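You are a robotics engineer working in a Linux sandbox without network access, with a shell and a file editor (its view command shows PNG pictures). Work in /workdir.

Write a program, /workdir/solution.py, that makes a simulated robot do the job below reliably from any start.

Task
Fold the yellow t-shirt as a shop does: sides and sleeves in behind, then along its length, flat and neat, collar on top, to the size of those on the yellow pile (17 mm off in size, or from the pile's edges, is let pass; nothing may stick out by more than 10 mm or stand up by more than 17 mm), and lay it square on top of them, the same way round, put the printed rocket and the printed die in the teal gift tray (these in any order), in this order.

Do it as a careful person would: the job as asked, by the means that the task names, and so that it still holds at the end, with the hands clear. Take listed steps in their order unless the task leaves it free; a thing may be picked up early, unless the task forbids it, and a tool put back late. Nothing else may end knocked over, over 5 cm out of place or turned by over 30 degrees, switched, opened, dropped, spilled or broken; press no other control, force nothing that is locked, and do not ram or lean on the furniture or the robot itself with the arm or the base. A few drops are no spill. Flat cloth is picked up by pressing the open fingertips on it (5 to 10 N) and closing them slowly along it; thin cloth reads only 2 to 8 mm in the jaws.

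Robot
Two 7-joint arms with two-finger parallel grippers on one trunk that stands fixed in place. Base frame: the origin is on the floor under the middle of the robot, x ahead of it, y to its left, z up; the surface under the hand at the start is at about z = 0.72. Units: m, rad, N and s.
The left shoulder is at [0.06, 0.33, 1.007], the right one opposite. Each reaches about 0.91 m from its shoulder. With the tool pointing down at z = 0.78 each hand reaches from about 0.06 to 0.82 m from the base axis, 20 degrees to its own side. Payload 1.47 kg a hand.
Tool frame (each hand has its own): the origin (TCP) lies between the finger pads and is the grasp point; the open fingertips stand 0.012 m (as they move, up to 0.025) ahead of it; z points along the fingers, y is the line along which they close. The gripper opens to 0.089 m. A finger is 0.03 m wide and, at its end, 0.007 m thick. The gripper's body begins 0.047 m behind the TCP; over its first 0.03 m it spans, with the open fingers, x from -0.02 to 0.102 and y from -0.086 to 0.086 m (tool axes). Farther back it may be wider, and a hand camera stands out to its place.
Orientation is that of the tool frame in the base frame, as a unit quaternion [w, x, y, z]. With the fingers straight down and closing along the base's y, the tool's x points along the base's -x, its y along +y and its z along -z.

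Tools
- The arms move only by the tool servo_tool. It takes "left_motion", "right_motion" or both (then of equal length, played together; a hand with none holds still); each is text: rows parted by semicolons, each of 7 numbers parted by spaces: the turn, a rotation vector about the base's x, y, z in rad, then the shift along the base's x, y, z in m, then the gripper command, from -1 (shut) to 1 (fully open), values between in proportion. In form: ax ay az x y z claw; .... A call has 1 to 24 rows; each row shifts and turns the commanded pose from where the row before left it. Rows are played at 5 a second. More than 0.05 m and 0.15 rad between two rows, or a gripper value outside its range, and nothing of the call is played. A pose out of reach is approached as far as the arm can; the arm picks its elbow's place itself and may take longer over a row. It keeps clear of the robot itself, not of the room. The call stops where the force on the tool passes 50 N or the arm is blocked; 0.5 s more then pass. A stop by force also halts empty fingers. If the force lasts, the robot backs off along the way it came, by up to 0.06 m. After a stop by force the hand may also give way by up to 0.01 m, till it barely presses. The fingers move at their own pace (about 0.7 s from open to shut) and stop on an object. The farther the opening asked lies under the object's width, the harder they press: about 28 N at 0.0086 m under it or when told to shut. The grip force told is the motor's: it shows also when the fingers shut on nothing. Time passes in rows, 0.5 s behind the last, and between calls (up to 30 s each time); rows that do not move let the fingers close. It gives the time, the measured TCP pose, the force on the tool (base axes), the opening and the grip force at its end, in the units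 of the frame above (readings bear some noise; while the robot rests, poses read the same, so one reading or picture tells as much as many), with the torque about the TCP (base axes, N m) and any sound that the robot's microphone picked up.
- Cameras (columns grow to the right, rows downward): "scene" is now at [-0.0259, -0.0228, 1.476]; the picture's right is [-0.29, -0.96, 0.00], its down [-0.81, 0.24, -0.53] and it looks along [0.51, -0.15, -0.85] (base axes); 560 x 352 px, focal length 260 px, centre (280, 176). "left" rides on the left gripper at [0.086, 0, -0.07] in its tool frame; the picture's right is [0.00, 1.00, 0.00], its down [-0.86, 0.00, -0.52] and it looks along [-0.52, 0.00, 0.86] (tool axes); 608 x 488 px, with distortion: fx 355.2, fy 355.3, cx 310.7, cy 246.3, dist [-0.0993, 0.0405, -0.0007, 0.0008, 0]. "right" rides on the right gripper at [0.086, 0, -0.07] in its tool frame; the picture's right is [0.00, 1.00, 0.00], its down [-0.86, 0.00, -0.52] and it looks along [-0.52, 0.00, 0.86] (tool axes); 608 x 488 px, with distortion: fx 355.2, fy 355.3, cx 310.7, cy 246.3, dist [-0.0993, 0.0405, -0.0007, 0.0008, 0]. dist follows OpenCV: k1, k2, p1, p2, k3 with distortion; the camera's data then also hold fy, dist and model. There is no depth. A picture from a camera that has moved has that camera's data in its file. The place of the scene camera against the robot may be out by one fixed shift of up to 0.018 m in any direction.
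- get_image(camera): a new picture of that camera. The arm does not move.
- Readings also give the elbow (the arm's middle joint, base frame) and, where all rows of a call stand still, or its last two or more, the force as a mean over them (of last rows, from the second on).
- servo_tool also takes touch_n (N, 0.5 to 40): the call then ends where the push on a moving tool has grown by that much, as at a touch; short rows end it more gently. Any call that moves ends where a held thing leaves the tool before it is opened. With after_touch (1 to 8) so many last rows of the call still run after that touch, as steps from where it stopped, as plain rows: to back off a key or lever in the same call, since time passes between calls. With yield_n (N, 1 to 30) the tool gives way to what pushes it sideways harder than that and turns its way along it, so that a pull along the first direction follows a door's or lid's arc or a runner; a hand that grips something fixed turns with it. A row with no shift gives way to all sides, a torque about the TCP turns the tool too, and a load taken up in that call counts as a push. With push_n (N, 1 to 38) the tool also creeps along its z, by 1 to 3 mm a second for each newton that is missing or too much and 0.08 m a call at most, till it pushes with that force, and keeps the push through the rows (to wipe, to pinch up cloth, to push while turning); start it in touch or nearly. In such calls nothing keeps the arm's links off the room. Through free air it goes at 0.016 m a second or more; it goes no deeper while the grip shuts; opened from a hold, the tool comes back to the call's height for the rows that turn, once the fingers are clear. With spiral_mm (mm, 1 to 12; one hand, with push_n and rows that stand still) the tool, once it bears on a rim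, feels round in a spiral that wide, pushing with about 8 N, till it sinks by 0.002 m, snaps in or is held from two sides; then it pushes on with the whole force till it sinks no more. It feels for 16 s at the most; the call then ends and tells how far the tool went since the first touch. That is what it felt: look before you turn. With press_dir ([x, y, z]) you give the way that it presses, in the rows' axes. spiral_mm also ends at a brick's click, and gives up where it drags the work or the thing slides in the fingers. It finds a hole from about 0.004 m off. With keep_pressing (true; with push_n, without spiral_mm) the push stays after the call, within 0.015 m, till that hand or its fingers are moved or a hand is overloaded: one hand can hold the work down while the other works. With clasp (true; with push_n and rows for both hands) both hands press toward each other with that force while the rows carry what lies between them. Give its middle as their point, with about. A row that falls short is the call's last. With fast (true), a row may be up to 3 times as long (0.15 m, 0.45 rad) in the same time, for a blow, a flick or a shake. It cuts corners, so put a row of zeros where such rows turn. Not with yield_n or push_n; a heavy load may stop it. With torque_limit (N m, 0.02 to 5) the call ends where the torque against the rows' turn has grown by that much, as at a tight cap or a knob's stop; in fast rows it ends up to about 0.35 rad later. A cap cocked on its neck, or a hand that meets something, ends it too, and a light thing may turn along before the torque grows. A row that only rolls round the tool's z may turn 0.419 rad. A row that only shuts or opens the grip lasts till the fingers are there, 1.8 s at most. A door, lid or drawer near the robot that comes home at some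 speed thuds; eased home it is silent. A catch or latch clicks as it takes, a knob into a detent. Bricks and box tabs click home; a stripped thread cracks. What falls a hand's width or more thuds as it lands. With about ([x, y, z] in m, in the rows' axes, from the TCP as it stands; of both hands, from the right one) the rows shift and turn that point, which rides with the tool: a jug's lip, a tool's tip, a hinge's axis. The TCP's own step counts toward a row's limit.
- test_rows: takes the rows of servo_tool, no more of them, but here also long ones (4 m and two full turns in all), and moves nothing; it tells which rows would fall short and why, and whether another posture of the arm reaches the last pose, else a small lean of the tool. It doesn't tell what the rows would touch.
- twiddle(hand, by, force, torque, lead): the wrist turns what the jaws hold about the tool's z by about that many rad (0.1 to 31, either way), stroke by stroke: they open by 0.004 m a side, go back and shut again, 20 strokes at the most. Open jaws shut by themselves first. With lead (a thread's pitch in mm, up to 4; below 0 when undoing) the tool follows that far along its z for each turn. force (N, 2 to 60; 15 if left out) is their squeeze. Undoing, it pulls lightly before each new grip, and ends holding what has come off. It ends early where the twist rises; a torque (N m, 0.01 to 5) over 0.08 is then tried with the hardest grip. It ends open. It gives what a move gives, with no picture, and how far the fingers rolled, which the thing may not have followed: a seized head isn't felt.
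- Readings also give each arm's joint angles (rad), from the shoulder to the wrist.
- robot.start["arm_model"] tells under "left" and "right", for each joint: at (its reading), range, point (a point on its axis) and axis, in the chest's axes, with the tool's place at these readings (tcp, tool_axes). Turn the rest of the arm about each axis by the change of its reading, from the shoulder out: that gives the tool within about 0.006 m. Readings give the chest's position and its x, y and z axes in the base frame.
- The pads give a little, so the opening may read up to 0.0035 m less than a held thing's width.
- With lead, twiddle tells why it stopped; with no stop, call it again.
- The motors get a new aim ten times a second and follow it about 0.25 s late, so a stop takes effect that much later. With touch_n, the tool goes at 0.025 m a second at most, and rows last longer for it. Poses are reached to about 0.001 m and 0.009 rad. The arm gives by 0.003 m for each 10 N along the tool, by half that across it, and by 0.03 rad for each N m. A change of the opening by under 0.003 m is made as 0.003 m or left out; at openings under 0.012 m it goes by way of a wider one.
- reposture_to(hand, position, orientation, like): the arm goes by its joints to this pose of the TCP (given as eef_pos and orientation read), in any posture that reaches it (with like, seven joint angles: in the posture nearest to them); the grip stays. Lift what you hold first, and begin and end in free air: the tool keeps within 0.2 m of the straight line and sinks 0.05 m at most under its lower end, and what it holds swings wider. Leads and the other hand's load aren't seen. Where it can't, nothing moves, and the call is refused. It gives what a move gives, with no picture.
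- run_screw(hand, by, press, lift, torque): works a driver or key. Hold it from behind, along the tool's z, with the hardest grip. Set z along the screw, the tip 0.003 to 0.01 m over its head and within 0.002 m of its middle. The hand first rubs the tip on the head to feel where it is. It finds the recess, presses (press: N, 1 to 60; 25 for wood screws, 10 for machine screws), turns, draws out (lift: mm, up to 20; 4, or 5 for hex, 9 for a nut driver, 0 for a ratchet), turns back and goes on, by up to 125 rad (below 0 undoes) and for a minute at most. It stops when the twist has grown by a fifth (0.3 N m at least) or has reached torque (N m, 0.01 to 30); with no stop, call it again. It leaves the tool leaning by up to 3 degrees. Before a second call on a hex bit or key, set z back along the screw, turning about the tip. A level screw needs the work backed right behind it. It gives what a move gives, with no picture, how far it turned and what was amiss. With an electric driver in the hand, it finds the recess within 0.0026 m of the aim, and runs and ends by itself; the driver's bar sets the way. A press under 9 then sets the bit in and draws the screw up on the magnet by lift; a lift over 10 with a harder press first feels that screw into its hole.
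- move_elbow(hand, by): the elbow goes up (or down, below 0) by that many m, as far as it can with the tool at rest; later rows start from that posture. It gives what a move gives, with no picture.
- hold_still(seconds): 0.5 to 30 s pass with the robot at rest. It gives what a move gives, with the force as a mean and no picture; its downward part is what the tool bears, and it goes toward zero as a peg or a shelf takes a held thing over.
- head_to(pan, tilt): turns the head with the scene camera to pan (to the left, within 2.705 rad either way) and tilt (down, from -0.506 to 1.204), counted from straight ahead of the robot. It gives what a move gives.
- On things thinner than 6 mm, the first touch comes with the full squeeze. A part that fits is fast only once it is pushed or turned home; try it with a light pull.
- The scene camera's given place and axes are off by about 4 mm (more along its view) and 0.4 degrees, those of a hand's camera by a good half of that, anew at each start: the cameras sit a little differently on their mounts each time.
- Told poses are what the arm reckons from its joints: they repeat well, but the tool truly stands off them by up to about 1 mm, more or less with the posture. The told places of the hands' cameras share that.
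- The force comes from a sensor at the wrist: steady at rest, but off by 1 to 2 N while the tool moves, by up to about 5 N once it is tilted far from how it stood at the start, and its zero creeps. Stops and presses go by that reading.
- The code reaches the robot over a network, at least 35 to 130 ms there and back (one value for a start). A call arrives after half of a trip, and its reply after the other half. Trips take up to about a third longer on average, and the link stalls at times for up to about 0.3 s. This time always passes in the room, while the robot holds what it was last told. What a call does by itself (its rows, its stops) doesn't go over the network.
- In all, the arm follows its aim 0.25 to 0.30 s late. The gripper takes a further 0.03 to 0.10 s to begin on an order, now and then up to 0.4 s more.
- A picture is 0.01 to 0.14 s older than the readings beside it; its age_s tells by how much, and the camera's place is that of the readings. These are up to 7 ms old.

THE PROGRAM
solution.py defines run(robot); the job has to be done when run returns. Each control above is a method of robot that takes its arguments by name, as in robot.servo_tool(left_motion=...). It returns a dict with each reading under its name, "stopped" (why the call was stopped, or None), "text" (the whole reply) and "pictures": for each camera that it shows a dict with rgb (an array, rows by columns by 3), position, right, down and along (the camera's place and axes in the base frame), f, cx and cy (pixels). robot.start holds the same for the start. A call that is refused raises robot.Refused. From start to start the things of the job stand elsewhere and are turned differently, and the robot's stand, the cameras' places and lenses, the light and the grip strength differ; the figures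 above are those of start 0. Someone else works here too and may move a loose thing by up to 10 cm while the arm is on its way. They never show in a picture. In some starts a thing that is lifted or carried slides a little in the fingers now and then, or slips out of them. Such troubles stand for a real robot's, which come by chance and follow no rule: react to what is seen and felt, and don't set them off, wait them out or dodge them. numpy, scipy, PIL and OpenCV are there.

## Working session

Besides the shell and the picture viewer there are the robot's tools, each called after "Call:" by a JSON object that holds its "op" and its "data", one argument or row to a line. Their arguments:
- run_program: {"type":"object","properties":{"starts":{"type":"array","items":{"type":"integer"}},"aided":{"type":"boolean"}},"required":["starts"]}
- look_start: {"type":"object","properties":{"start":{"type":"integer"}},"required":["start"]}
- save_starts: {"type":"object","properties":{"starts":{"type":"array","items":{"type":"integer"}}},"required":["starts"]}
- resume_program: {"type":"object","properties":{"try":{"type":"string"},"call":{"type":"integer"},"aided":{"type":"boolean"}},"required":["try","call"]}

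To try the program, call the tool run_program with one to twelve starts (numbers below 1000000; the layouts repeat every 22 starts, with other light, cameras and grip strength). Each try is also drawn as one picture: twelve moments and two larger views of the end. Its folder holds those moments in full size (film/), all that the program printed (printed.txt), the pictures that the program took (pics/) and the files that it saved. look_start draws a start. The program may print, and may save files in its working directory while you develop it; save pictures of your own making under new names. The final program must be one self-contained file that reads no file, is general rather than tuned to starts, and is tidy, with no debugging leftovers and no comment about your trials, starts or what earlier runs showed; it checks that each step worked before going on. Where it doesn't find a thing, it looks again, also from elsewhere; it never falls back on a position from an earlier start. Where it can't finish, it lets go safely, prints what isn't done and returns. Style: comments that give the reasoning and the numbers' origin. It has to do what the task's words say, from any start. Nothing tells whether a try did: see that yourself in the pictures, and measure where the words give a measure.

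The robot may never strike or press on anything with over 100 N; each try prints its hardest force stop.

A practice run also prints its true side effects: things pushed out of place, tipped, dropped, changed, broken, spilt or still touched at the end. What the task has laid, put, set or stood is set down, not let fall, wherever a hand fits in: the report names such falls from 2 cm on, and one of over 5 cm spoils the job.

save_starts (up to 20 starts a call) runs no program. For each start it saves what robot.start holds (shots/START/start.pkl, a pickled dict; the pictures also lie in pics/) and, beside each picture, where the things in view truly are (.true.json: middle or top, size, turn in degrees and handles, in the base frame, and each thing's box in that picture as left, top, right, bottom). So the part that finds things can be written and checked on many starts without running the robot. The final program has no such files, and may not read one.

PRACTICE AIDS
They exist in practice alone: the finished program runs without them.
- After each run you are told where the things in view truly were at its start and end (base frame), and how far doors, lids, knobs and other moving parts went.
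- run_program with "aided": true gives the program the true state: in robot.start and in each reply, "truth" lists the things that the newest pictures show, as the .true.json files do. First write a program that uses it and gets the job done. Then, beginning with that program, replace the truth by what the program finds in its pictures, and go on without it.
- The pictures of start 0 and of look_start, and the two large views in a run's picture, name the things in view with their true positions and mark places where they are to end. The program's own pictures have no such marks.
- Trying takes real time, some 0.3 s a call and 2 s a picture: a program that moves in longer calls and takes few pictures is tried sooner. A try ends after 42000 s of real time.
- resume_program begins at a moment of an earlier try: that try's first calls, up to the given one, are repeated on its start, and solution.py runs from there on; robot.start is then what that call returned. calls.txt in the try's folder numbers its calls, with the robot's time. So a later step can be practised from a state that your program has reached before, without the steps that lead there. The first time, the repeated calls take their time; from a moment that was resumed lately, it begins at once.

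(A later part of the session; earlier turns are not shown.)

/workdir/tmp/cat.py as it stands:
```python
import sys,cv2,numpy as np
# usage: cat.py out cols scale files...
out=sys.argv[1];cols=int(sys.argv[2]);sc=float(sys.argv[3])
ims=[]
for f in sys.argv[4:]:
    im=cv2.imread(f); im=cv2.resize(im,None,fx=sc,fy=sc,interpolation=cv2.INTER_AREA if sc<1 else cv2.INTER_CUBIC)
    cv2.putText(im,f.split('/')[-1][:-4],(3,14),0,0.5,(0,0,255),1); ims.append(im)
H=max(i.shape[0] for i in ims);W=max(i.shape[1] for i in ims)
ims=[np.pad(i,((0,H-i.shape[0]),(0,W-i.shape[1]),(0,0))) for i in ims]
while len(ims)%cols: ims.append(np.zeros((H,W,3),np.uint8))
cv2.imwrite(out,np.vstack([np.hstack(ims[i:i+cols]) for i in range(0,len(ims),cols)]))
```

```bash
cd /workdir; cat runs/006_start18/log.txt | head -12; echo; cat runs/006_start194/log.txt; for s in 18 40 62 84 106 128 150 172 194 216 238 260; do echo $s $(grep -A2 -m1 '^pinch' runs/006_start$s/log.txt | grep -o 'h=.*\|t=[0-9.]*\|F=.*g=[0-9.]*\|q=[^]]*]'); done; python3 tmp/cat.py tmp/a.png 4 0.75 $(for s in 62 84 106 150 172 194 216 238; do echo runs/006_start$s/v1.png; done)
```

```text
{'gap': 0.045, 'rows': 5, 'rel': 0.6, 'hrel': 0.015, 'step': 0.045, 'edge': -0.008, 'g2': 0.045, 'rel2': 0.55, 'hrel2': 0.018}
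hover t=8.9 real=21  
    l q=[ 0.301 -0.036  0.049  2.869 -0.002 -0.002] err=[17.645 25.08  41.1  ] F=[0.1, 0.2, 0.1] o=0.044 g=0.1 j7=1.504 
    r q=[ 0.652 -0.065  0.051  0.     0.    -0.002] err=[-10.701  -2.889  43.   ] F=[0.2, -0.2, 0.1] o=0.0444 g=0.1 j7=-3.053
pinch t=12.4 real=29  
    l q=[ 0.302 -0.036  0.024  2.867  0.004 -0.001] err=[0.   0.   0.15] F=[-0.1, 0.1, 0.3] o=0.0 g=14.8 j7=1.529 
    r q=[ 0.654 -0.065  0.024  0.002 -0.002 -0.002] err=[0.   0.   0.05] F=[0.3, -0.4, 0.1] o=0.0 g=16.7 j7=-3.058
up t=15.2 real=37  
    l q=[ 0.346 -0.034  0.361  2.54   0.246 -0.101] err=[0.139 0.851 1.243] F=[0.3, -0.2, -0.3] o=0.0 g=15.6 j7=1.004 
    r q=[ 0.659 -0.249  0.36  -0.603  0.251 -0.099] err=[-0.468  0.475  0.167] F=[0.6, 0.3, 0.5] o=0.0 g=16.9 j7=-2.621
TRUTH s1 {'own_corners': [[0.265, 0.017, 0.722], [0.265, -0.316, 0.722], [0.611, -0.402, 0.723], [0.611, 0.103, 0.723]], 'neck': [0.699, -0.15, 0.722], 'top_z': 0.728, 'lies_open': 1.0}
turned t=18.4 real=47  

{'gap': 0.045, 'rows': 5, 'rel': 0.6, 'hrel': 0.015, 'step': 0.045, 'edge': 0.008, 'g2': 0.045, 'rel2': 0.55, 'hrel2': 0.018}
hover t=7.6 real=24  
    l q=[ 0.283 -0.061  0.006  3.14   0.     0.002] err=[ 0.199  0.969 -1.6  ] F=[-0.1, -0.3, 0.2] o=0.044 g=0.1 j7=0.895 
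    r q=[ 0.664 -0.062  0.009 -0.004  0.     0.   ] err=[0.699 0.159 1.1  ] F=[0.1, 0.0, 0.4] o=0.0451 g=0.1 j7=-2.845
pinch t=15.8 real=396  
    l q=[ 0.286 -0.062  0.003  3.14  -0.    -0.004] err=[0.   0.   4.05] F=[-0.6, 1.5, 8.1] o=0.0087 g=3.9 j7=0.885 
    r q=[ 0.666 -0.061  0.004 -0.002  0.006 -0.002] err=[0.   0.   3.85] F=[-2.0, -0.6, 7.7] o=0.0045 g=20.9 j7=-2.841
up t=18.6 real=507  
    l q=[ 0.346 -0.032  0.36   2.545  0.254 -0.097] err=[-0.475  2.162  0.379] F=[0.7, -0.9, 0.0] o=0.0036 g=17.3 j7=0.52 
    r q=[ 0.658 -0.25   0.357 -0.598  0.243 -0.098] err=[-1.955 -0.802 -2.582] F=[-0.7, 0.5, -0.9] o=0.0045 g=21.6 j7=-2.409
TRUTH s1 {'own_corners': [[0.337, -0.013, 1.027], [0.335, -0.029, 0.844], [0.598, -0.246, 0.762], [0.624, -0.209, 0.937]], 'neck': [0.682, -0.276, 1.014], 'top_z': 1.096, 'lies_open': 0.15}
turned t=21.8 real=627  
    l q=[ 0.699 -0.004  0.351  1.571  0.649 -0.004] err=[-0.989  1.903  0.784] F=[-0.7, -2.3, 0.4] o=0.0036 g=16.6 j7=-0.953 
    r q=[ 0.698 -0.387  0.348 -1.563  0.649  0.004] err=[-1.598 -0.514 -1.523] F=[-0.3, 1.2, -0.7] o=0.0039 g=21.8 j7=-1.826
TRUTH s2 {'own_corners': [[0.717, 0.014, 1.02], [0.728, 0.008, 0.832], [0.68, -0.332, 0.746], [0.72, -0.333, 0.929]], 'neck': [0.7, -0.42, 0.996], 'top_z': 1.082, 'lies_open': 0.13}
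laid t=25.9 real=760  
    l q=[ 0.362 -0.005  0.069  1.569  0.609 -0.   ] err=[62.23   1.49  53.816] F=[-0.4, -2.0, 0.2] o=0.0036 g=17.4 j7=0.529 
    r q=[ 0.376 -0.386  0.078 -1.566  0.606  0.004] err=[75.577 -0.305 63.079] F=[-0.3, 1.1, -0.3] o=0.0039 g=21.7 j7=-1.264
TRUTH l3 {'own_corners': [[0.401, 0.012, 0.748], [0.568, 0.008, 0.722], [0.652, -0.329, 0.722], [0.484, -0.334, 0.726]], 'neck': [0.416, -0.422, 0.741], 'top_z': 0.81, 'lies_open': 0.65}
TRUTH r3 {'own_corners': [[0.401, 0.012, 0.748], [0.568, 0.008, 0.722], [0.652, -0.329, 0.722], [0.484, -0.334, 0.726]], 'neck': [0.416, -0.422, 0.741], 'top_z': 0.81, 'lies_open': 0.65}
released t=28.1 real=802  
    l q=[ 0.323 -0.004  0.114  1.569  0.609 -0.   ] err=[62.53   1.89  53.716] F=[-0.4, -1.3, 0.4] o=0.0249 g=0.1 j7=0.452 
    r q=[ 0.336 -0.387  0.123 -1.568  0.609  0.004] err=[75.622 -0.615 63.31 ] F=[-0.4, 0.1, -0.5] o=0.0252 g=0.2 j7=-0.468
look t=31.1 real=808  
    l q=[ 0.412  0.151  0.254  1.568  0.006 -0.003] err=[62.036  1.232 54.4  ] F=[0.0, -0.3, -0.1] o=0.0888 g=0.0 j7=-0.674 
    r q=[ 0.495 -0.201  0.394 -3.144  0.403 -0.006] err=[75.404 -1.351 64.02 ] F=[0.0, 0.1, -0.1] o=0.0888 g=0.1 j7=2.688
TRUTH v1 {'own_corners': [[0.389, -0.002, 0.728], [0.56, 0.003, 0.722], [0.654, -0.329, 0.722], [0.485, -0.341, 0.727]], 'neck': [0.416, -0.43, 0.722], 'top_z': 0.74, 'lies_open': 0.76}
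hover2 t=34.3 real=816  
    l q=[ 0.542  0.041  0.201  1.571  0.008 -0.003] err=[ -3.196  58.032 192.601] F=[0.1, 0.1, -0.1] o=0.0591 g=0.1 j7=-0.677 
    r q=[ 0.623 -0.266  0.267 -2.203  0.17  -0.003] err=[-11.538  43.117 259.346] F=[-0.2, 0.1, -0.2] o=0.0596 g=0.0 j7=2.082
pinch t=37.0 real=822  
    l q=[ 0.52   0.04   0.19   1.571  0.01  -0.001] err=[0. 0. 0.] F=[0.3, 0.1, -0.1] o=0.0 g=16.6 j7=-0.649 
    r q=[ 0.602 -0.266  0.258 -2.2    0.168  0.   ] err=[0. 0. 0.] F=[-0.2, -0.1, -0.1] o=0.0 g=18.4 j7=1.913
TRUTH l4 {'own_corners': [[0.389, -0.002, 0.728], [0.56, 0.003, 0.722], [0.654, -0.329, 0.722], [0.485, -0.341, 0.727]], 'neck': [0.416, -0.43, 0.722], 'top_z': 0.74, 'lies_open': 0.76}
TRUTH r4 {'own_corners': [[0.389, -0.002, 0.728], [0.56, 0.003, 0.722], [0.654, -0.329, 0.722], [0.485, -0.341, 0.727]], 'neck': [0.416, -0.43, 0.722], 'top_z': 0.74, 'lies_open': 0.76}
fold2 t=41.7 real=842  
    l q=[ 0.442 -0.017  0.022  1.574  0.546 -0.001] err=[ 0.023  0.486 -0.216] F=[-0.5, -1.2, 0.5] o=0.0 g=17.1 j7=0.513 
    r q=[ 0.356 -0.309  0.022 -1.569  0.551  0.008] err=[ 0.072 -0.027 -0.343] F=[-0.3, 0.3, -0.4] o=0.0 g=18.7 j7=1.307
TRUTH l5 {'own_corners': [[0.389, -0.002, 0.728], [0.56, 0.003, 0.722], [0.654, -0.329, 0.722], [0.485, -0.341, 0.727]], 'neck': [0.416, -0.43, 0.722], 'top_z': 0.74, 'lies_open': 0.76}
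TRUTH r5 {'own_corners': [[0.389, -0.002, 0.728], [0.56, 0.003, 0.722], [0.654, -0.329, 0.722], [0.485, -0.341, 0.727]], 'neck': [0.416, -0.43, 0.722], 'top_z': 0.74, 'lies_open': 0.76}
rel2 t=43.8 real=872  
    l q=[ 0.403 -0.017  0.062  1.574  0.548 -0.001] err=[0.679 0.486 0.218] F=[-0.5, -1.0, 0.3] o=0.0252 g=0.0 j7=0.51 
    r q=[ 0.316 -0.309  0.062 -1.568  0.553  0.004] err=[ 0.008 -0.416 -0.422] F=[-0.3, 0.3, -0.2] o=0.0249 g=0.1 j7=0.791
look t=47.7 real=882  
    l q=[ 0.351  0.15   0.2    1.568 -0.001  0.004] err=[ 1.266 -0.198  0.1  ] F=[0.2, -0.1, -0.2] o=0.0885 g=0.0 j7=-0.29 
    r q=[ 0.42  -0.2    0.33  -3.144  0.403 -0.002] err=[-0.296 -0.157 -0.081] F=[-0.2, 0.1, -0.4] o=0.0888 g=0.1 j7=2.604
TRUTH v2 {'own_corners': [[0.389, -0.002, 0.728], [0.56, 0.003, 0.722], [0.654, -0.329, 0.722], [0.485, -0.341, 0.727]], 'neck': [0.416, -0.43, 0.722], 'top_z': 0.74, 'lies_open': 0.76}
TRUTH v2b {'own_corners': [[0.389, -0.002, 0.728], [0.56, 0.003, 0.722], [0.654, -0.329, 0.722], [0.485, -0.341, 0.727]], 'neck': [0.416, -0.43, 0.722], 'top_z': 0.74, 'lies_open': 0.76}
18 t=12.4 q=[ 0.302 -0.036 0.024 2.867 0.004 -0.001] F=[-0.1, 0.1, 0.3] o=0.0 g=14.8 q=[ 0.654 -0.065 0.024 0.002 -0.002 -0.002] F=[0.3, -0.4, 0.1] o=0.0 g=16.7
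40 t=12.7 q=[ 0.299 -0.034 0.018 2.867 -0.001 -0.004] F=[0.0, 0.2, 0.1] o=0.0 g=17.1 q=[ 0.655 -0.066 0.022 0.002 0. -0.004] F=[0.1, 0.1, -0.3] o=0.0 g=19.5
62 t=14.3 q=[ 0.285 -0.063 0.003 3.136 -0. -0.006] F=[-0.3, 0.2, 6.8] o=0.0034 g=25.3 q=[ 0.666 -0.06 0.003 -0.004 0.004 0.002] F=[-1.5, -0.4, 7.0] o=0.0042 g=25.1
84 t=14.9 q=[ 0.286 -0.065 0.003 3.142 0.002 -0.008] F=[-1.3, 0.9, 9.0] o=0.0043 g=6.1 q=[ 0.665 -0.061 0.004 0.002 -0.002 -0.002] F=[0.0, 0.2, 6.2] o=0.0043 g=28.0
106 t=16.5 q=[ 0.284 -0.063 0.003 3.14 -0. -0.002] F=[0.1, 1.8, 7.3] o=0.0075 g=3.0 q=[ 0.666 -0.061 0.003 0. 0.006 0.002] F=[-2.1, -1.1, 8.0] o=0.004 g=28.2
128 t=12.2 q=[ 0.302 -0.033 0.03 2.747 0. 0. ] F=[-0.5, -0.2, -0.3] o=0.0 g=21.2 q=[ 0.644 -0.071 0.032 -0.002 -0.004 0.002] F=[0.2, 0.2, 0.4] o=0.0 g=22.9
150 t=20.8 q=[ 0.284 -0.064 0.003 3.136 -0. -0.008] F=[-0.6, -0.3, 7.2] o=0.0076 g=3.5 q=[ 0.666 -0.062 0.003 0. 0. 0. ] F=[-2.4, -1.4, 7.8] o=0.0049 g=20.0
172 t=16.9 q=[ 0.285 -0.061 0.003 3.134 0.004 -0.004] F=[0.5, 0.4, 6.2] o=0.004 g=10.1 q=[ 0.665 -0.061 0.003 0. 0.002 0.006] F=[-0.9, 0.0, 5.7] o=0.0049 g=21.1
194 t=15.8 q=[ 0.286 -0.062 0.003 3.14 -0. -0.004] F=[-0.6, 1.5, 8.1] o=0.0087 g=3.9 q=[ 0.666 -0.061 0.004 -0.002 0.006 -0.002] F=[-2.0, -0.6, 7.7] o=0.0045 g=20.9
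216 t=15.9 q=[ 0.285 -0.063 0.003 3.134 -0.002 -0.004] F=[-0.3, -0.7, 5.7] o=0.007 g=3.4 q=[ 0.664 -0.06 0.004 -0.004 -0.004 0.006] F=[-1.5, -0.8, 7.1] o=0.0044 g=28.0
238 t=16.1 q=[ 0.285 -0.063 0.004 3.134 -0.002 -0.006] F=[0.0, -0.8, 5.6] o=0.0076 g=3.1 q=[ 0.666 -0.06 0.003 0. 0.006 0. ] F=[-1.8, -1.0, 6.8] o=0.004 g=20.7
260 t=10.2 q=[ 0.314 -0.033 0.024 2.828 -0. -0.002] F=[0.2, 0.0, 0.0] o=0.0 g=22.3 q=[ 0.644 -0.07 0.028 -0.002 -0.002 -0.004] F=[-0.1, -0.1, 0.3] o=0.0 g=21.7
```

View /workdir/tmp/a.png

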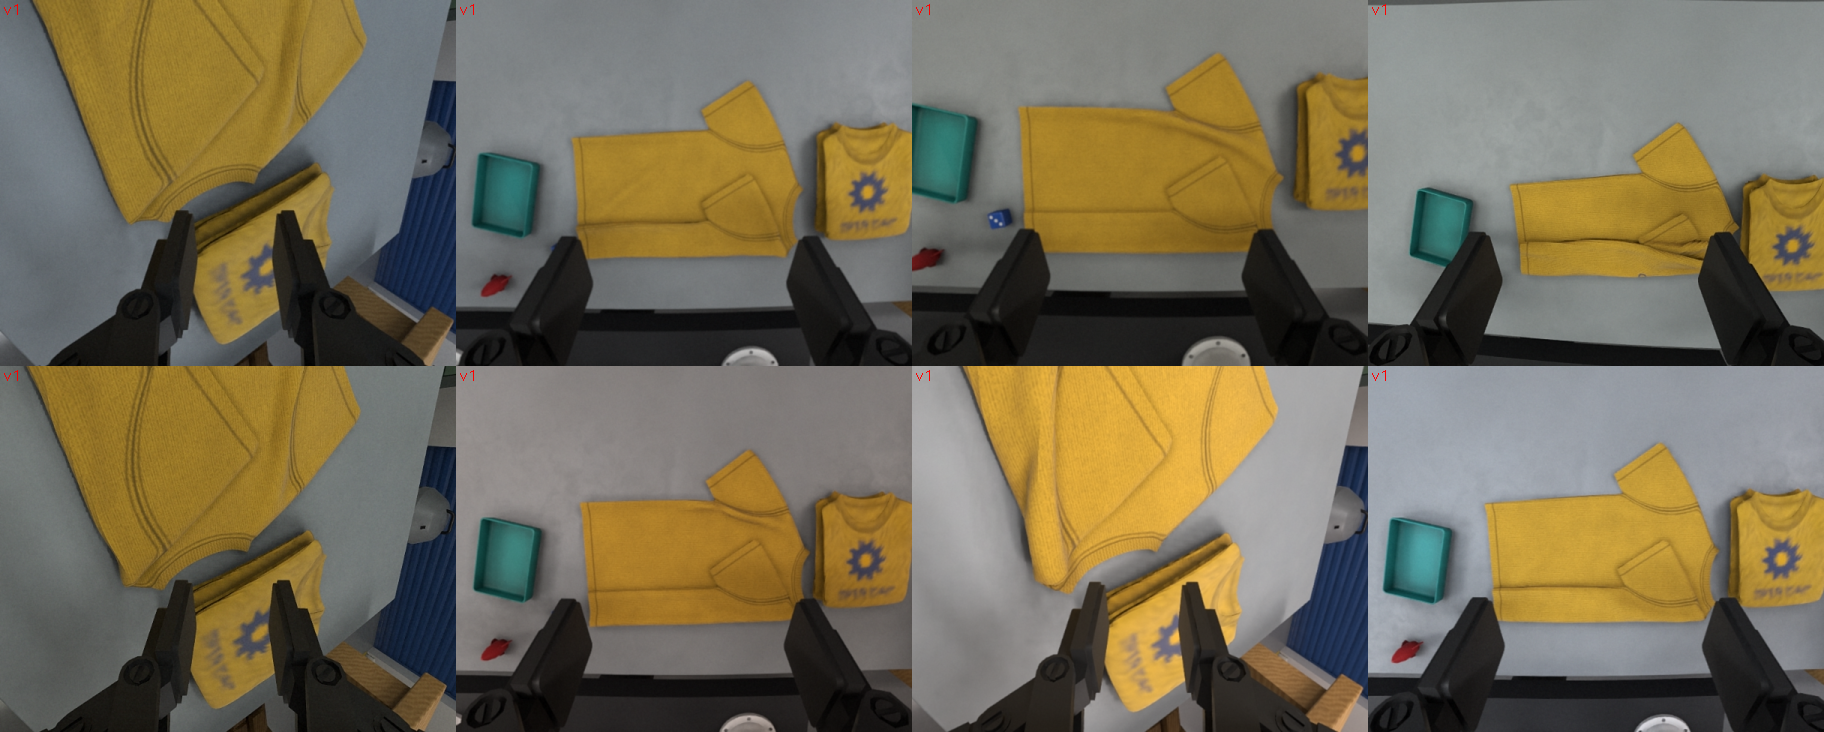

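```bash
cd /workdir; grep -v TRUTH runs/006_start62/log.txt | sed -n 8,26p; echo; grep -v TRUTH runs/006_start106/log.txt | sed -n 8,40p; cat runs/006_start194/calls.txt | head -14; cat runs/006_start194/printed.txt
```

```text
up t=17.1 real=384  
    l q=[ 0.345 -0.032  0.36   2.539  0.255 -0.094] err=[-1.654  2.434 -0.023] F=[0.6, -0.4, -0.4] o=0.0034 g=24.7 j7=0.497 
    r q=[ 0.659 -0.25   0.357 -0.594  0.24  -0.101] err=[-0.924 -1.366 -2.893] F=[-0.3, 0.9, -1.1] o=0.0034 g=24.6 j7=-2.281
turned t=20.1 real=496  
    l q=[ 0.699 -0.004  0.349  1.569  0.654  0.002] err=[-1.303  1.753 -0.751] F=[-0.5, -0.9, -0.4] o=0.0034 g=25.1 j7=-0.922 
    r q=[ 0.698 -0.386  0.347 -1.562  0.652  0.007] err=[-1.738 -0.238 -2.677] F=[-0.2, 1.1, -0.3] o=0.0042 g=24.8 j7=-1.766
laid t=25.3 real=680  
    l q=[ 0.362 -0.004  0.068  1.563  0.609  0.001] err=[62.13   1.614 53.116] F=[-0.4, -0.7, -0.2] o=0.0034 g=25.3 j7=0.538 
    r q=[ 0.378 -0.387  0.079 -1.563  0.608  0.009] err=[77.603 -0.587 63.998] F=[-0.2, 1.3, -0.1] o=0.0034 g=25.1 j7=-0.195
released t=28.2 real=725  
    l q=[ 0.321 -0.004  0.113  1.563  0.609  0.001] err=[61.43   2.114 53.116] F=[-0.4, -0.1, -0.2] o=0.0251 g=0.1 j7=0.44 
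    r q=[ 0.346 -0.387  0.116 -1.566  0.609  0.016] err=[86.129 -0.646 55.918] F=[-0.3, 0.3, 0.0] o=0.0247 g=0.2 j7=0.939
look t=29.3 real=728  
    l q=[ 0.337  0.022  0.136  1.563  0.507 -0.006] err=[ -13.238 -127.841  -64.076] F=[-0.4, -0.3, 0.2] o=0.0353 g=0.1 j7=0.187 
    r q=[ 0.361 -0.372  0.137 -1.688  0.59   0.033] err=[ -58.856 -171.652 -192.834] F=[-0.3, 0.3, 0.1] o=0.0357 g=0.0 j7=1.241
STOP stopped in row 10 (right hand): the force on the tool passed its limit at 50 N (the readings are from after the stop); the commanded pose is now the measured one
hover2 t=31.8 real=736 stopped in row 10 (right hand): the force on the tool passed its limit at 50 N (the readings are from after the stop); the commanded pose is now the measured one 
    l q=[ 0.452 -0.082  0.084  1.566  0.506  0.005] err=[0. 0. 0.] F=[-1.0, 0.7, -1.5] o=0.0517 g=0.0 j7=-0.119 
    r q=[ 0.481 -0.438  0.012 -0.689  0.199  0.169] err=[0.  0.  0.8] F=[1.2, 1.0, 1.6] o=0.0627 g=0.0 j7=0.215

up t=19.3 real=553  
    l q=[ 0.346 -0.032  0.361  2.548  0.253 -0.092] err=[-0.292  2.576  0.864] F=[1.4, -0.7, -0.8] o=0.0035 g=24.1 j7=0.316 
    r q=[ 0.658 -0.249  0.358 -0.598  0.238 -0.099] err=[-2.061 -0.417 -2.107] F=[0.0, 0.1, -1.5] o=0.004 g=28.1 j7=-2.398
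turned t=22.4 real=670  
    l q=[ 0.699 -0.004  0.351  1.577  0.652  0.001] err=[-1.237  2.211  1.123] F=[0.3, -0.8, -0.2] o=0.0035 g=23.9 j7=-0.686 
    r q=[ 0.699 -0.386  0.347 -1.566  0.649  0.006] err=[-1.398  0.129 -2.622] F=[0.2, 0.5, -0.7] o=0.004 g=28.3 j7=-1.817
laid t=26.3 real=786  
    l q=[ 0.3   -0.004  0.015  1.576  0.007  0.004] err=[0.269 2.202 0.201] F=[0.2, -0.1, 0.1] o=0.0035 g=24.2 j7=-0.405 
    r q=[ 0.298 -0.386  0.012 -1.571 -0.001  0.007] err=[-1.734  0.07  -2.599] F=[0.3, 0.3, 0.0] o=0.004 g=27.7 j7=-1.548
released t=29.1 real=823  
    l q=[ 0.26  -0.003  0.06   1.576  0.006  0.006] err=[ 0.035  2.636 -0.099] F=[0.4, 0.1, -0.3] o=0.0248 g=0.1 j7=-0.487 
    r q=[ 0.259 -0.386  0.058 -1.571 -0.001  0.007] err=[-0.634 -0.23  -2.199] F=[-0.1, -0.4, -0.3] o=0.0248 g=0.1 j7=-1.538
look t=32.9 real=833  
    l q=[0.35  0.152 0.2   1.572 0.001 0.004] err=[0.334 1.802 0.3  ] F=[0.6, -0.1, -0.2] o=0.0887 g=0.0 j7=-1.115 
    r q=[ 0.418 -0.201  0.327 -3.146  0.407  0.005] err=[-1.7   -0.978 -2.54 ] F=[0.0, -0.2, -0.4] o=0.0887 g=0.1 j7=0.281
hover2 t=37.4 real=861  
    l q=[ 0.492 -0.008  0.009  1.572 -0.     0.003] err=[-0.2    2.668  0.8  ] F=[0.4, 0.0, -0.1] o=0.0447 g=0.1 j7=-0.733 
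    r q=[ 0.57  -0.308  0.005 -1.569 -0.006  0.008] err=[-1.736  0.003 -2.799] F=[0.1, -0.3, -0.5] o=0.0447 g=0.2 j7=-1.55
pinch t=39.8 real=927  
    l q=[ 0.473 -0.01   0.004  1.576  0.011 -0.006] err=[0.   0.   3.55] F=[2.7, 0.3, 7.1] o=0.006 g=5.0 j7=-0.696 
    r q=[ 0.552 -0.308  0.003 -1.568  0.008  0.008] err=[0.   0.   3.45] F=[2.0, 0.1, 6.9] o=0.004 g=27.7 j7=-1.548
fold2 t=43.7 real=1034  
    l q=[ 0.418 -0.009  0.021  1.568  0.541  0.005] err=[-2.481  1.613 -1.467] F=[0.7, -0.2, 0.0] o=0.0035 g=28.0 j7=0.511 
    r q=[ 0.34  -0.308  0.021 -1.572  0.536 -0.003] err=[-4.471  0.026 -1.339] F=[0.2, 0.1, 0.1] o=0.0035 g=27.9 j7=0.782
rel2 t=46.0 real=1086  
    l q=[ 0.378 -0.009  0.06   1.566  0.54   0.006] err=[-2.617  1.536 -1.788] F=[0.7, -0.1, 0.0] o=0.0248 g=0.1 j7=0.412 
    r q=[ 0.314 -0.308  0.048 -1.574  0.535 -0.004] err=[  9.621   0.017 -13.844] F=[0.2, -0.4, -0.1] o=0.0253 g=0.0 j7=0.351
look t=49.9 real=1093  
    l q=[ 0.347  0.151  0.198  1.571 -0.013  0.007] err=[-2.906  1.27  -2.097] F=[0.4, -0.3, -0.1] o=0.0885 g=0.1 j7=-0.843 
    r q=[ 0.429 -0.2    0.317 -3.14   0.399  0.01 ] err=[  9.117  -0.055 -13.116] F=[0.1, -0.3, -0.4] o=0.0885 g=0.1 j7=2.548
1 6.1 s servo_tool
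2 7.6 s servo_tool
3 15.8 s servo_tool
4 18.6 s servo_tool
5 18.8 s get_image
6 21.8 s servo_tool
7 21.9 s get_image
8 25.9 s servo_tool
9 26.1 s get_image
10 26.2 s get_image
11 28.1 s servo_tool
12 31.1 s servo_tool
13 31.2 s get_image
14 34.3 s servo_tool
```

View /workdir/runs/006_start62/film.png

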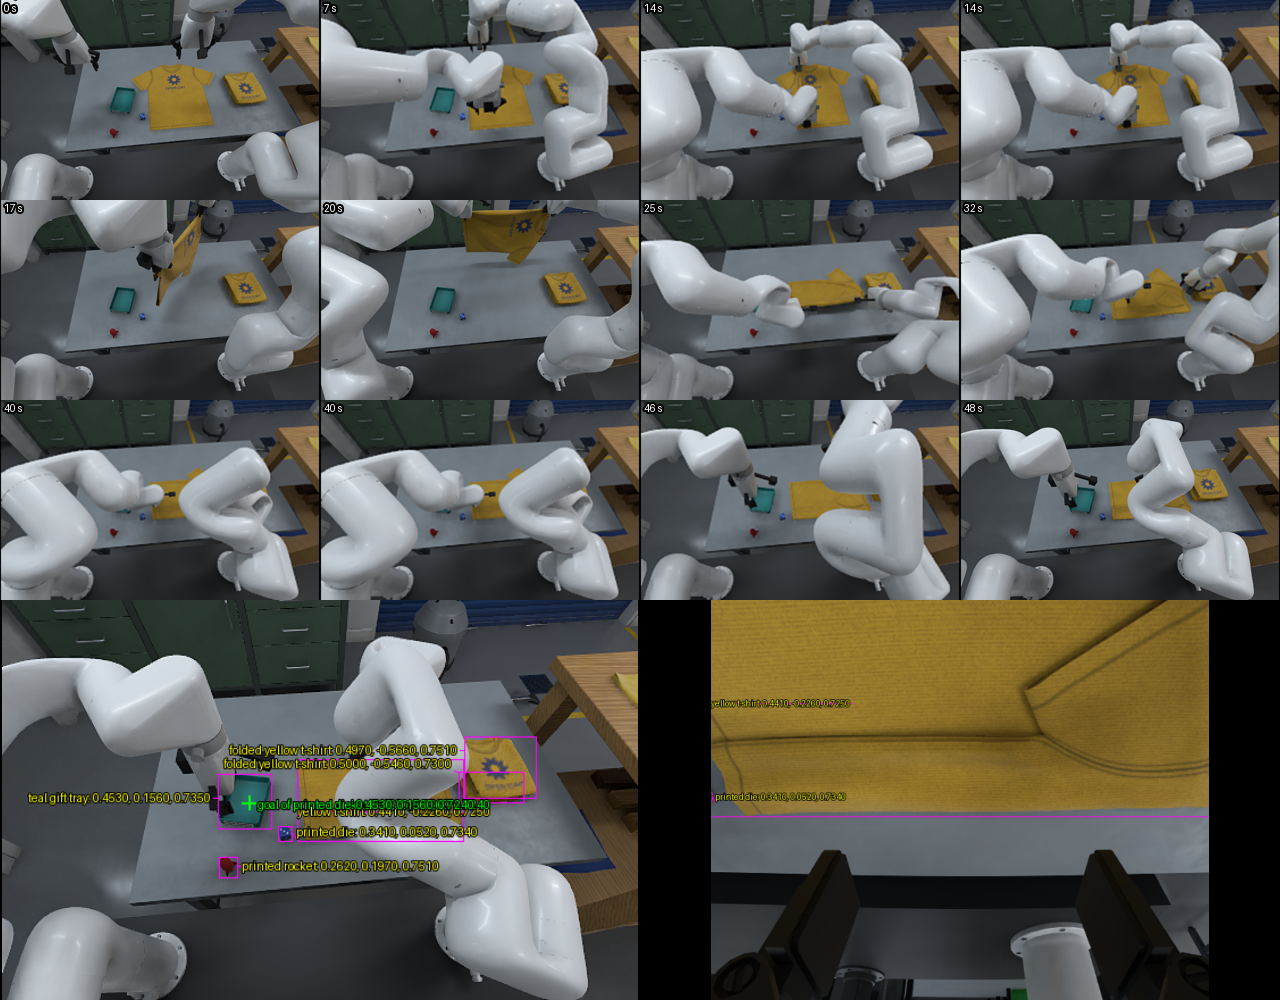

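```bash
cd /workdir; P=runs/006_start106; python3 tmp/cat.py tmp/a.png 3 1 $P/v1.png $P/v2.png $P/v2b.png $P/l4.png $P/l5.png $P/r5.png; grep TRUTH $P/log.txt | tail -6
```

```text
TRUTH l4 {'own_corners': [[0.359, 0.011, 0.728], [0.49, 0.009, 0.721], [0.567, -0.328, 0.721], [0.445, -0.33, 0.728]], 'neck': [0.369, -0.416, 0.722], 'top_z': 0.74, 'lies_open': 0.69}
TRUTH r4 {'own_corners': [[0.359, 0.011, 0.728], [0.49, 0.009, 0.721], [0.567, -0.328, 0.721], [0.445, -0.33, 0.728]], 'neck': [0.369, -0.416, 0.722], 'top_z': 0.74, 'lies_open': 0.69}
TRUTH l5 {'own_corners': [[0.358, 0.011, 0.728], [0.439, 0.003, 0.732], [0.355, -0.327, 0.734], [0.431, -0.329, 0.739]], 'neck': [0.369, -0.416, 0.722], 'top_z': 0.767, 'lies_open': 0.46}
TRUTH r5 {'own_corners': [[0.358, 0.011, 0.728], [0.439, 0.003, 0.732], [0.355, -0.327, 0.734], [0.431, -0.329, 0.739]], 'neck': [0.369, -0.416, 0.722], 'top_z': 0.767, 'lies_open': 0.46}
TRUTH v2 {'own_corners': [[0.358, 0.011, 0.728], [0.418, 0.004, 0.746], [0.349, -0.322, 0.745], [0.432, -0.329, 0.739]], 'neck': [0.369, -0.416, 0.722], 'top_z': 0.753, 'lies_open': 0.46}
TRUTH v2b {'own_corners': [[0.358, 0.011, 0.728], [0.418, 0.004, 0.746], [0.349, -0.322, 0.745], [0.432, -0.329, 0.739]], 'neck': [0.369, -0.416, 0.722], 'top_z': 0.753, 'lies_open': 0.46}
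```

View /workdir/tmp/a.png

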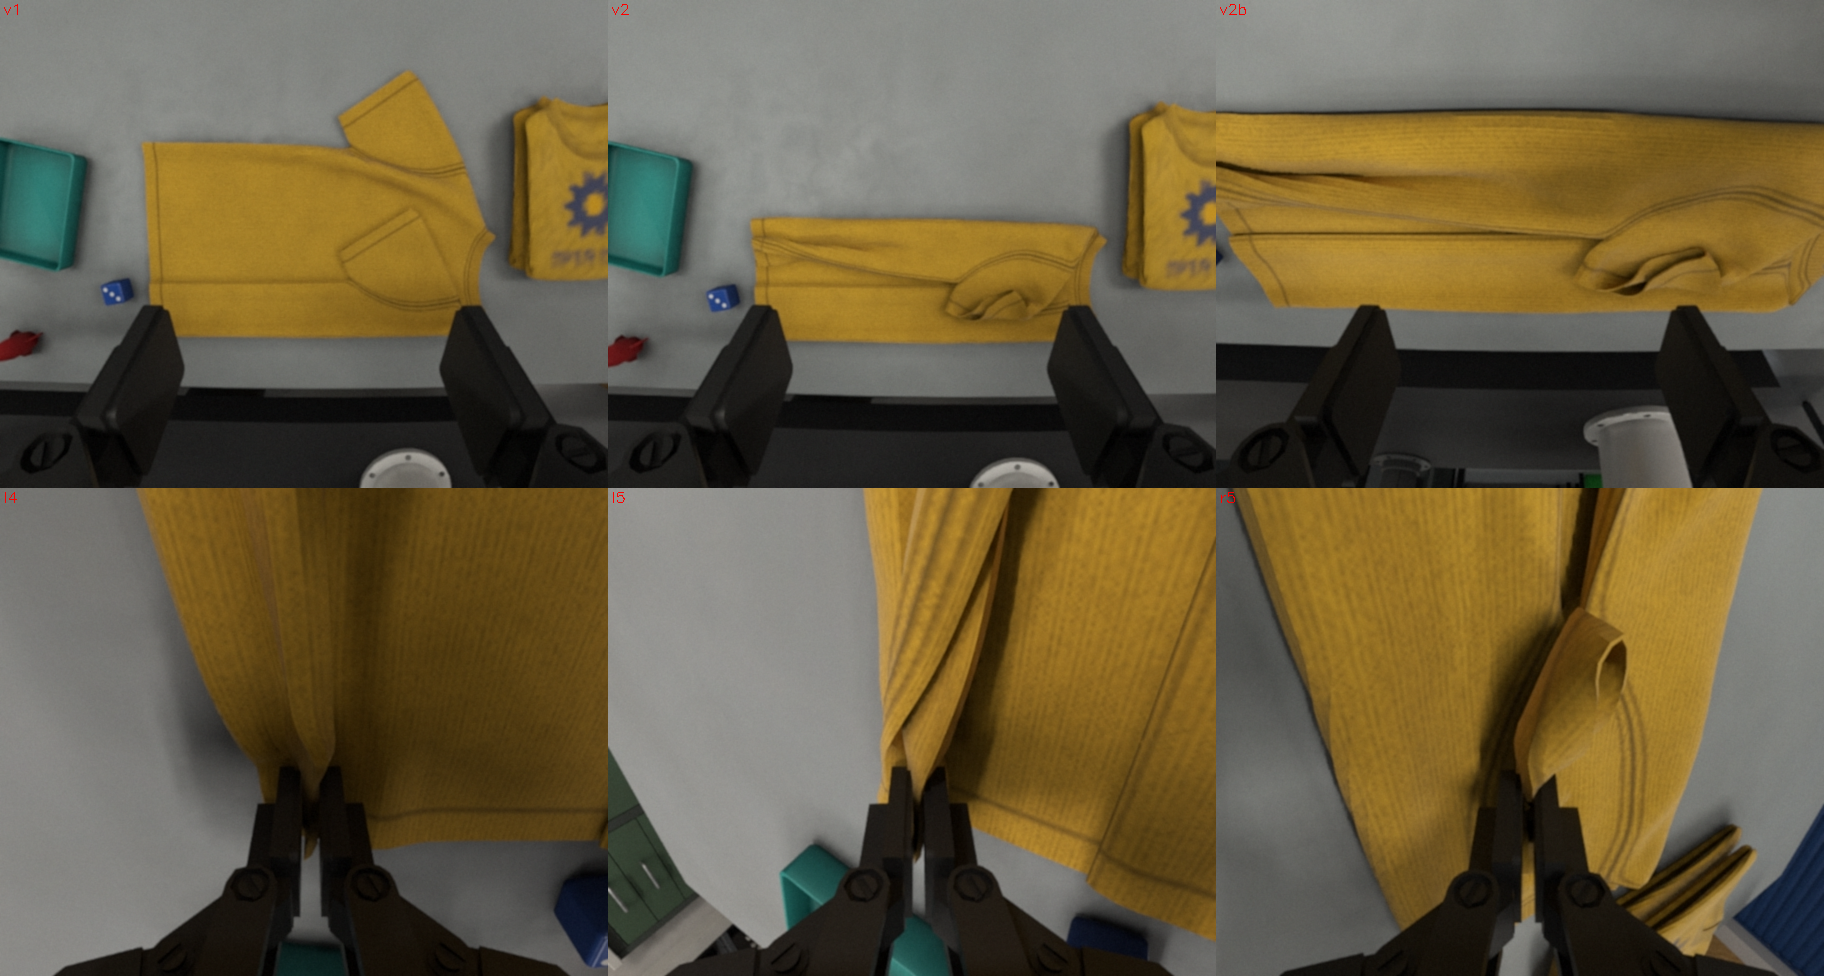

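```bash
cd /workdir
cat > vis1.py <<'E'
def project(cam,P):
    d=np.asarray(P,float)-np.asarray(cam['position'])
    z=d@np.asarray(cam['along']); zz=np.maximum(z,1e-3)
    x=d@np.asarray(cam['right'])/zz; y=d@np.asarray(cam['down'])/zz
    if cam.get('dist') is not None:
        k1,k2,p1,p2,k3=cam['dist']; r2=np.minimum(x*x+y*y,2.0); k=1+k1*r2+k2*r2*r2+k3*r2**3
        x,y=x*k+2*p1*x*y+p2*(r2+2*x*x), y*k+p1*(r2+2*y*y)+2*p2*x*y
    return np.stack([cam['f']*x+cam['cx'], cam.get('fy',cam['f'])*y+cam['cy']],-1)
def unproject(cam,uv,z):
    uv=np.asarray(uv,float).reshape(-1,1,2)
    K=np.array([[cam['f'],0,cam['cx']],[0,cam.get('fy',cam['f']),cam['cy']],[0,0,1]])
    n=cv2.undistortPoints(uv,K,np.asarray(cam['dist'],float) if cam.get('dist') is not None else None)[:,0]
    d=n[:,:1]*np.asarray(cam['right'])+n[:,1:]*np.asarray(cam['down'])+np.asarray(cam['along'])
    o=np.asarray(cam['position']); return (o+d*((z-o[2])/d[:,2:]))[:,:2]
def yellow(rgb):
    f=cv2.GaussianBlur(rgb.astype(np.float32),(0,0),0.7)+4
    r,g,b=f[...,0],f[...,1],f[...,2]
    return ((b<0.55*g)&(g>0.55*r)&(g<1.05*r)&(r>30)).astype(np.uint8)
def outline(cam,near,z=0.725):
    m=cv2.morphologyEx(yellow(cam['rgb']),cv2.MORPH_OPEN,np.ones((3,3),np.uint8))
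    cs,_=cv2.findContours(m,cv2.RETR_EXTERNAL,cv2.CHAIN_APPROX_NONE)
    uv=project(cam,[near[0],near[1],z])
    c=max([c for c in cs if len(c)>60],key=lambda c:cv2.pointPolygonTest(c,(float(uv[0]),float(uv[1])),True))
    return unproject(cam,c[:,0],z)
def topview(cam,x0,x1,y0,y1,z,res):
    X,Y=np.meshgrid(np.arange(x1,x0,-res),np.arange(y1,y0,-res),indexing='ij')
    uv=project(cam,np.stack([X,Y,np.full_like(X,z)],-1)).astype(np.float32)
    return cv2.remap(cam['rgb'],uv[...,0],uv[...,1],cv2.INTER_CUBIC)
E
cat > tmp/tv.py <<'E'
# tv.py out cols x0 x1 y0 y1 z res files(no ext)
import sys,json,numpy as np,cv2
exec(open('/workdir/vis1.py').read())
def load(p):
    c=json.load(open(p+'.json')); c['rgb']=cv2.imread(p+'.png')[:,:,::-1].copy(); return c
if __name__=='__main__':
    out=sys.argv[1];cols=int(sys.argv[2]);x0,x1,y0,y1,z,res=map(float,sys.argv[3:9])
    ims=[]
    for f in sys.argv[9:]:
        try: im=topview(load(f),x0,x1,y0,y1,z,res)[:,:,::-1].copy()
        except Exception as e: im=np.zeros((len(np.arange(x1,x0,-res)),len(np.arange(y1,y0,-res)),3),np.uint8)
        im=np.clip(im*(135/max(40,np.percentile(im[...,1],80))),0,255).astype(np.uint8)
        for x in np.arange(np.ceil(x0*10)/10,x1,0.1):
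            for y in np.arange(np.ceil(y0*10)/10,y1,0.1): cv2.drawMarker(im,(int((y1-y)/res),int((x1-x)/res)),(255,255,255),0,5)
        cv2.putText(im,f.split('start')[-1],(3,14),0,0.5,(0,0,255),1); ims.append(im)
    while len(ims)%cols: ims.append(np.zeros_like(ims[0]))
    cv2.imwrite(out,np.vstack([np.hstack(ims[i:i+cols]) for i in range(0,len(ims),cols)]))
E
python3 - <<'E'
import sys; sys.path.insert(0,'tmp')
from tv import *
for s in (84,106,194,238):
    c=load(f'runs/006_start{s}/v1'); P=outline(c,(0.42,-0.2))
    print(s,[ (round(P[abs(P[:,1]-y)<0.003,0].min(),3),round(P[abs(P[:,1]-y)<0.003,0].max(),3)) for y in (-0.02,-0.1,-0.2,-0.33,-0.39)],P[:,1].min(),P[:,1].max())
E
python3 tmp/tv.py tmp/a.png 3 0.25 0.7 -0.5 0.07 0.725 0.001 runs/006_start{84,106,194,238,150}/v1 runs/006_start106/v2
```

```text
84 [(np.float64(0.32), np.float64(0.56)), (np.float64(0.323), np.float64(0.563)), (np.float64(0.323), np.float64(0.568)), (np.float64(0.324), np.float64(0.648)), (np.float64(0.319), np.float64(0.536))] -0.42343123762267043 0.020677142973594936
106 [(np.float64(0.281), np.float64(0.529)), (np.float64(0.282), np.float64(0.527)), (np.float64(0.281), np.float64(0.522)), (np.float64(0.282), np.float64(0.602)), (np.float64(0.307), np.float64(0.5))] -0.43002402568753645 0.013089378201270124
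194 [(np.float64(0.314), np.float64(0.559)), (np.float64(0.316), np.float64(0.56)), (np.float64(0.318), np.float64(0.562)), (np.float64(0.321), np.float64(0.644)), (np.float64(0.323), np.float64(0.555))] -0.43706357518188815 0.0028712942491105897
238 [(np.float64(0.329), np.float64(0.563)), (np.float64(0.33), np.float64(0.568)), (np.float64(0.329), np.float64(0.574)), (np.float64(0.327), np.float64(0.659)), (np.float64(0.327), np.float64(0.557))] -0.43151382438925945 0.014869575289687936
```

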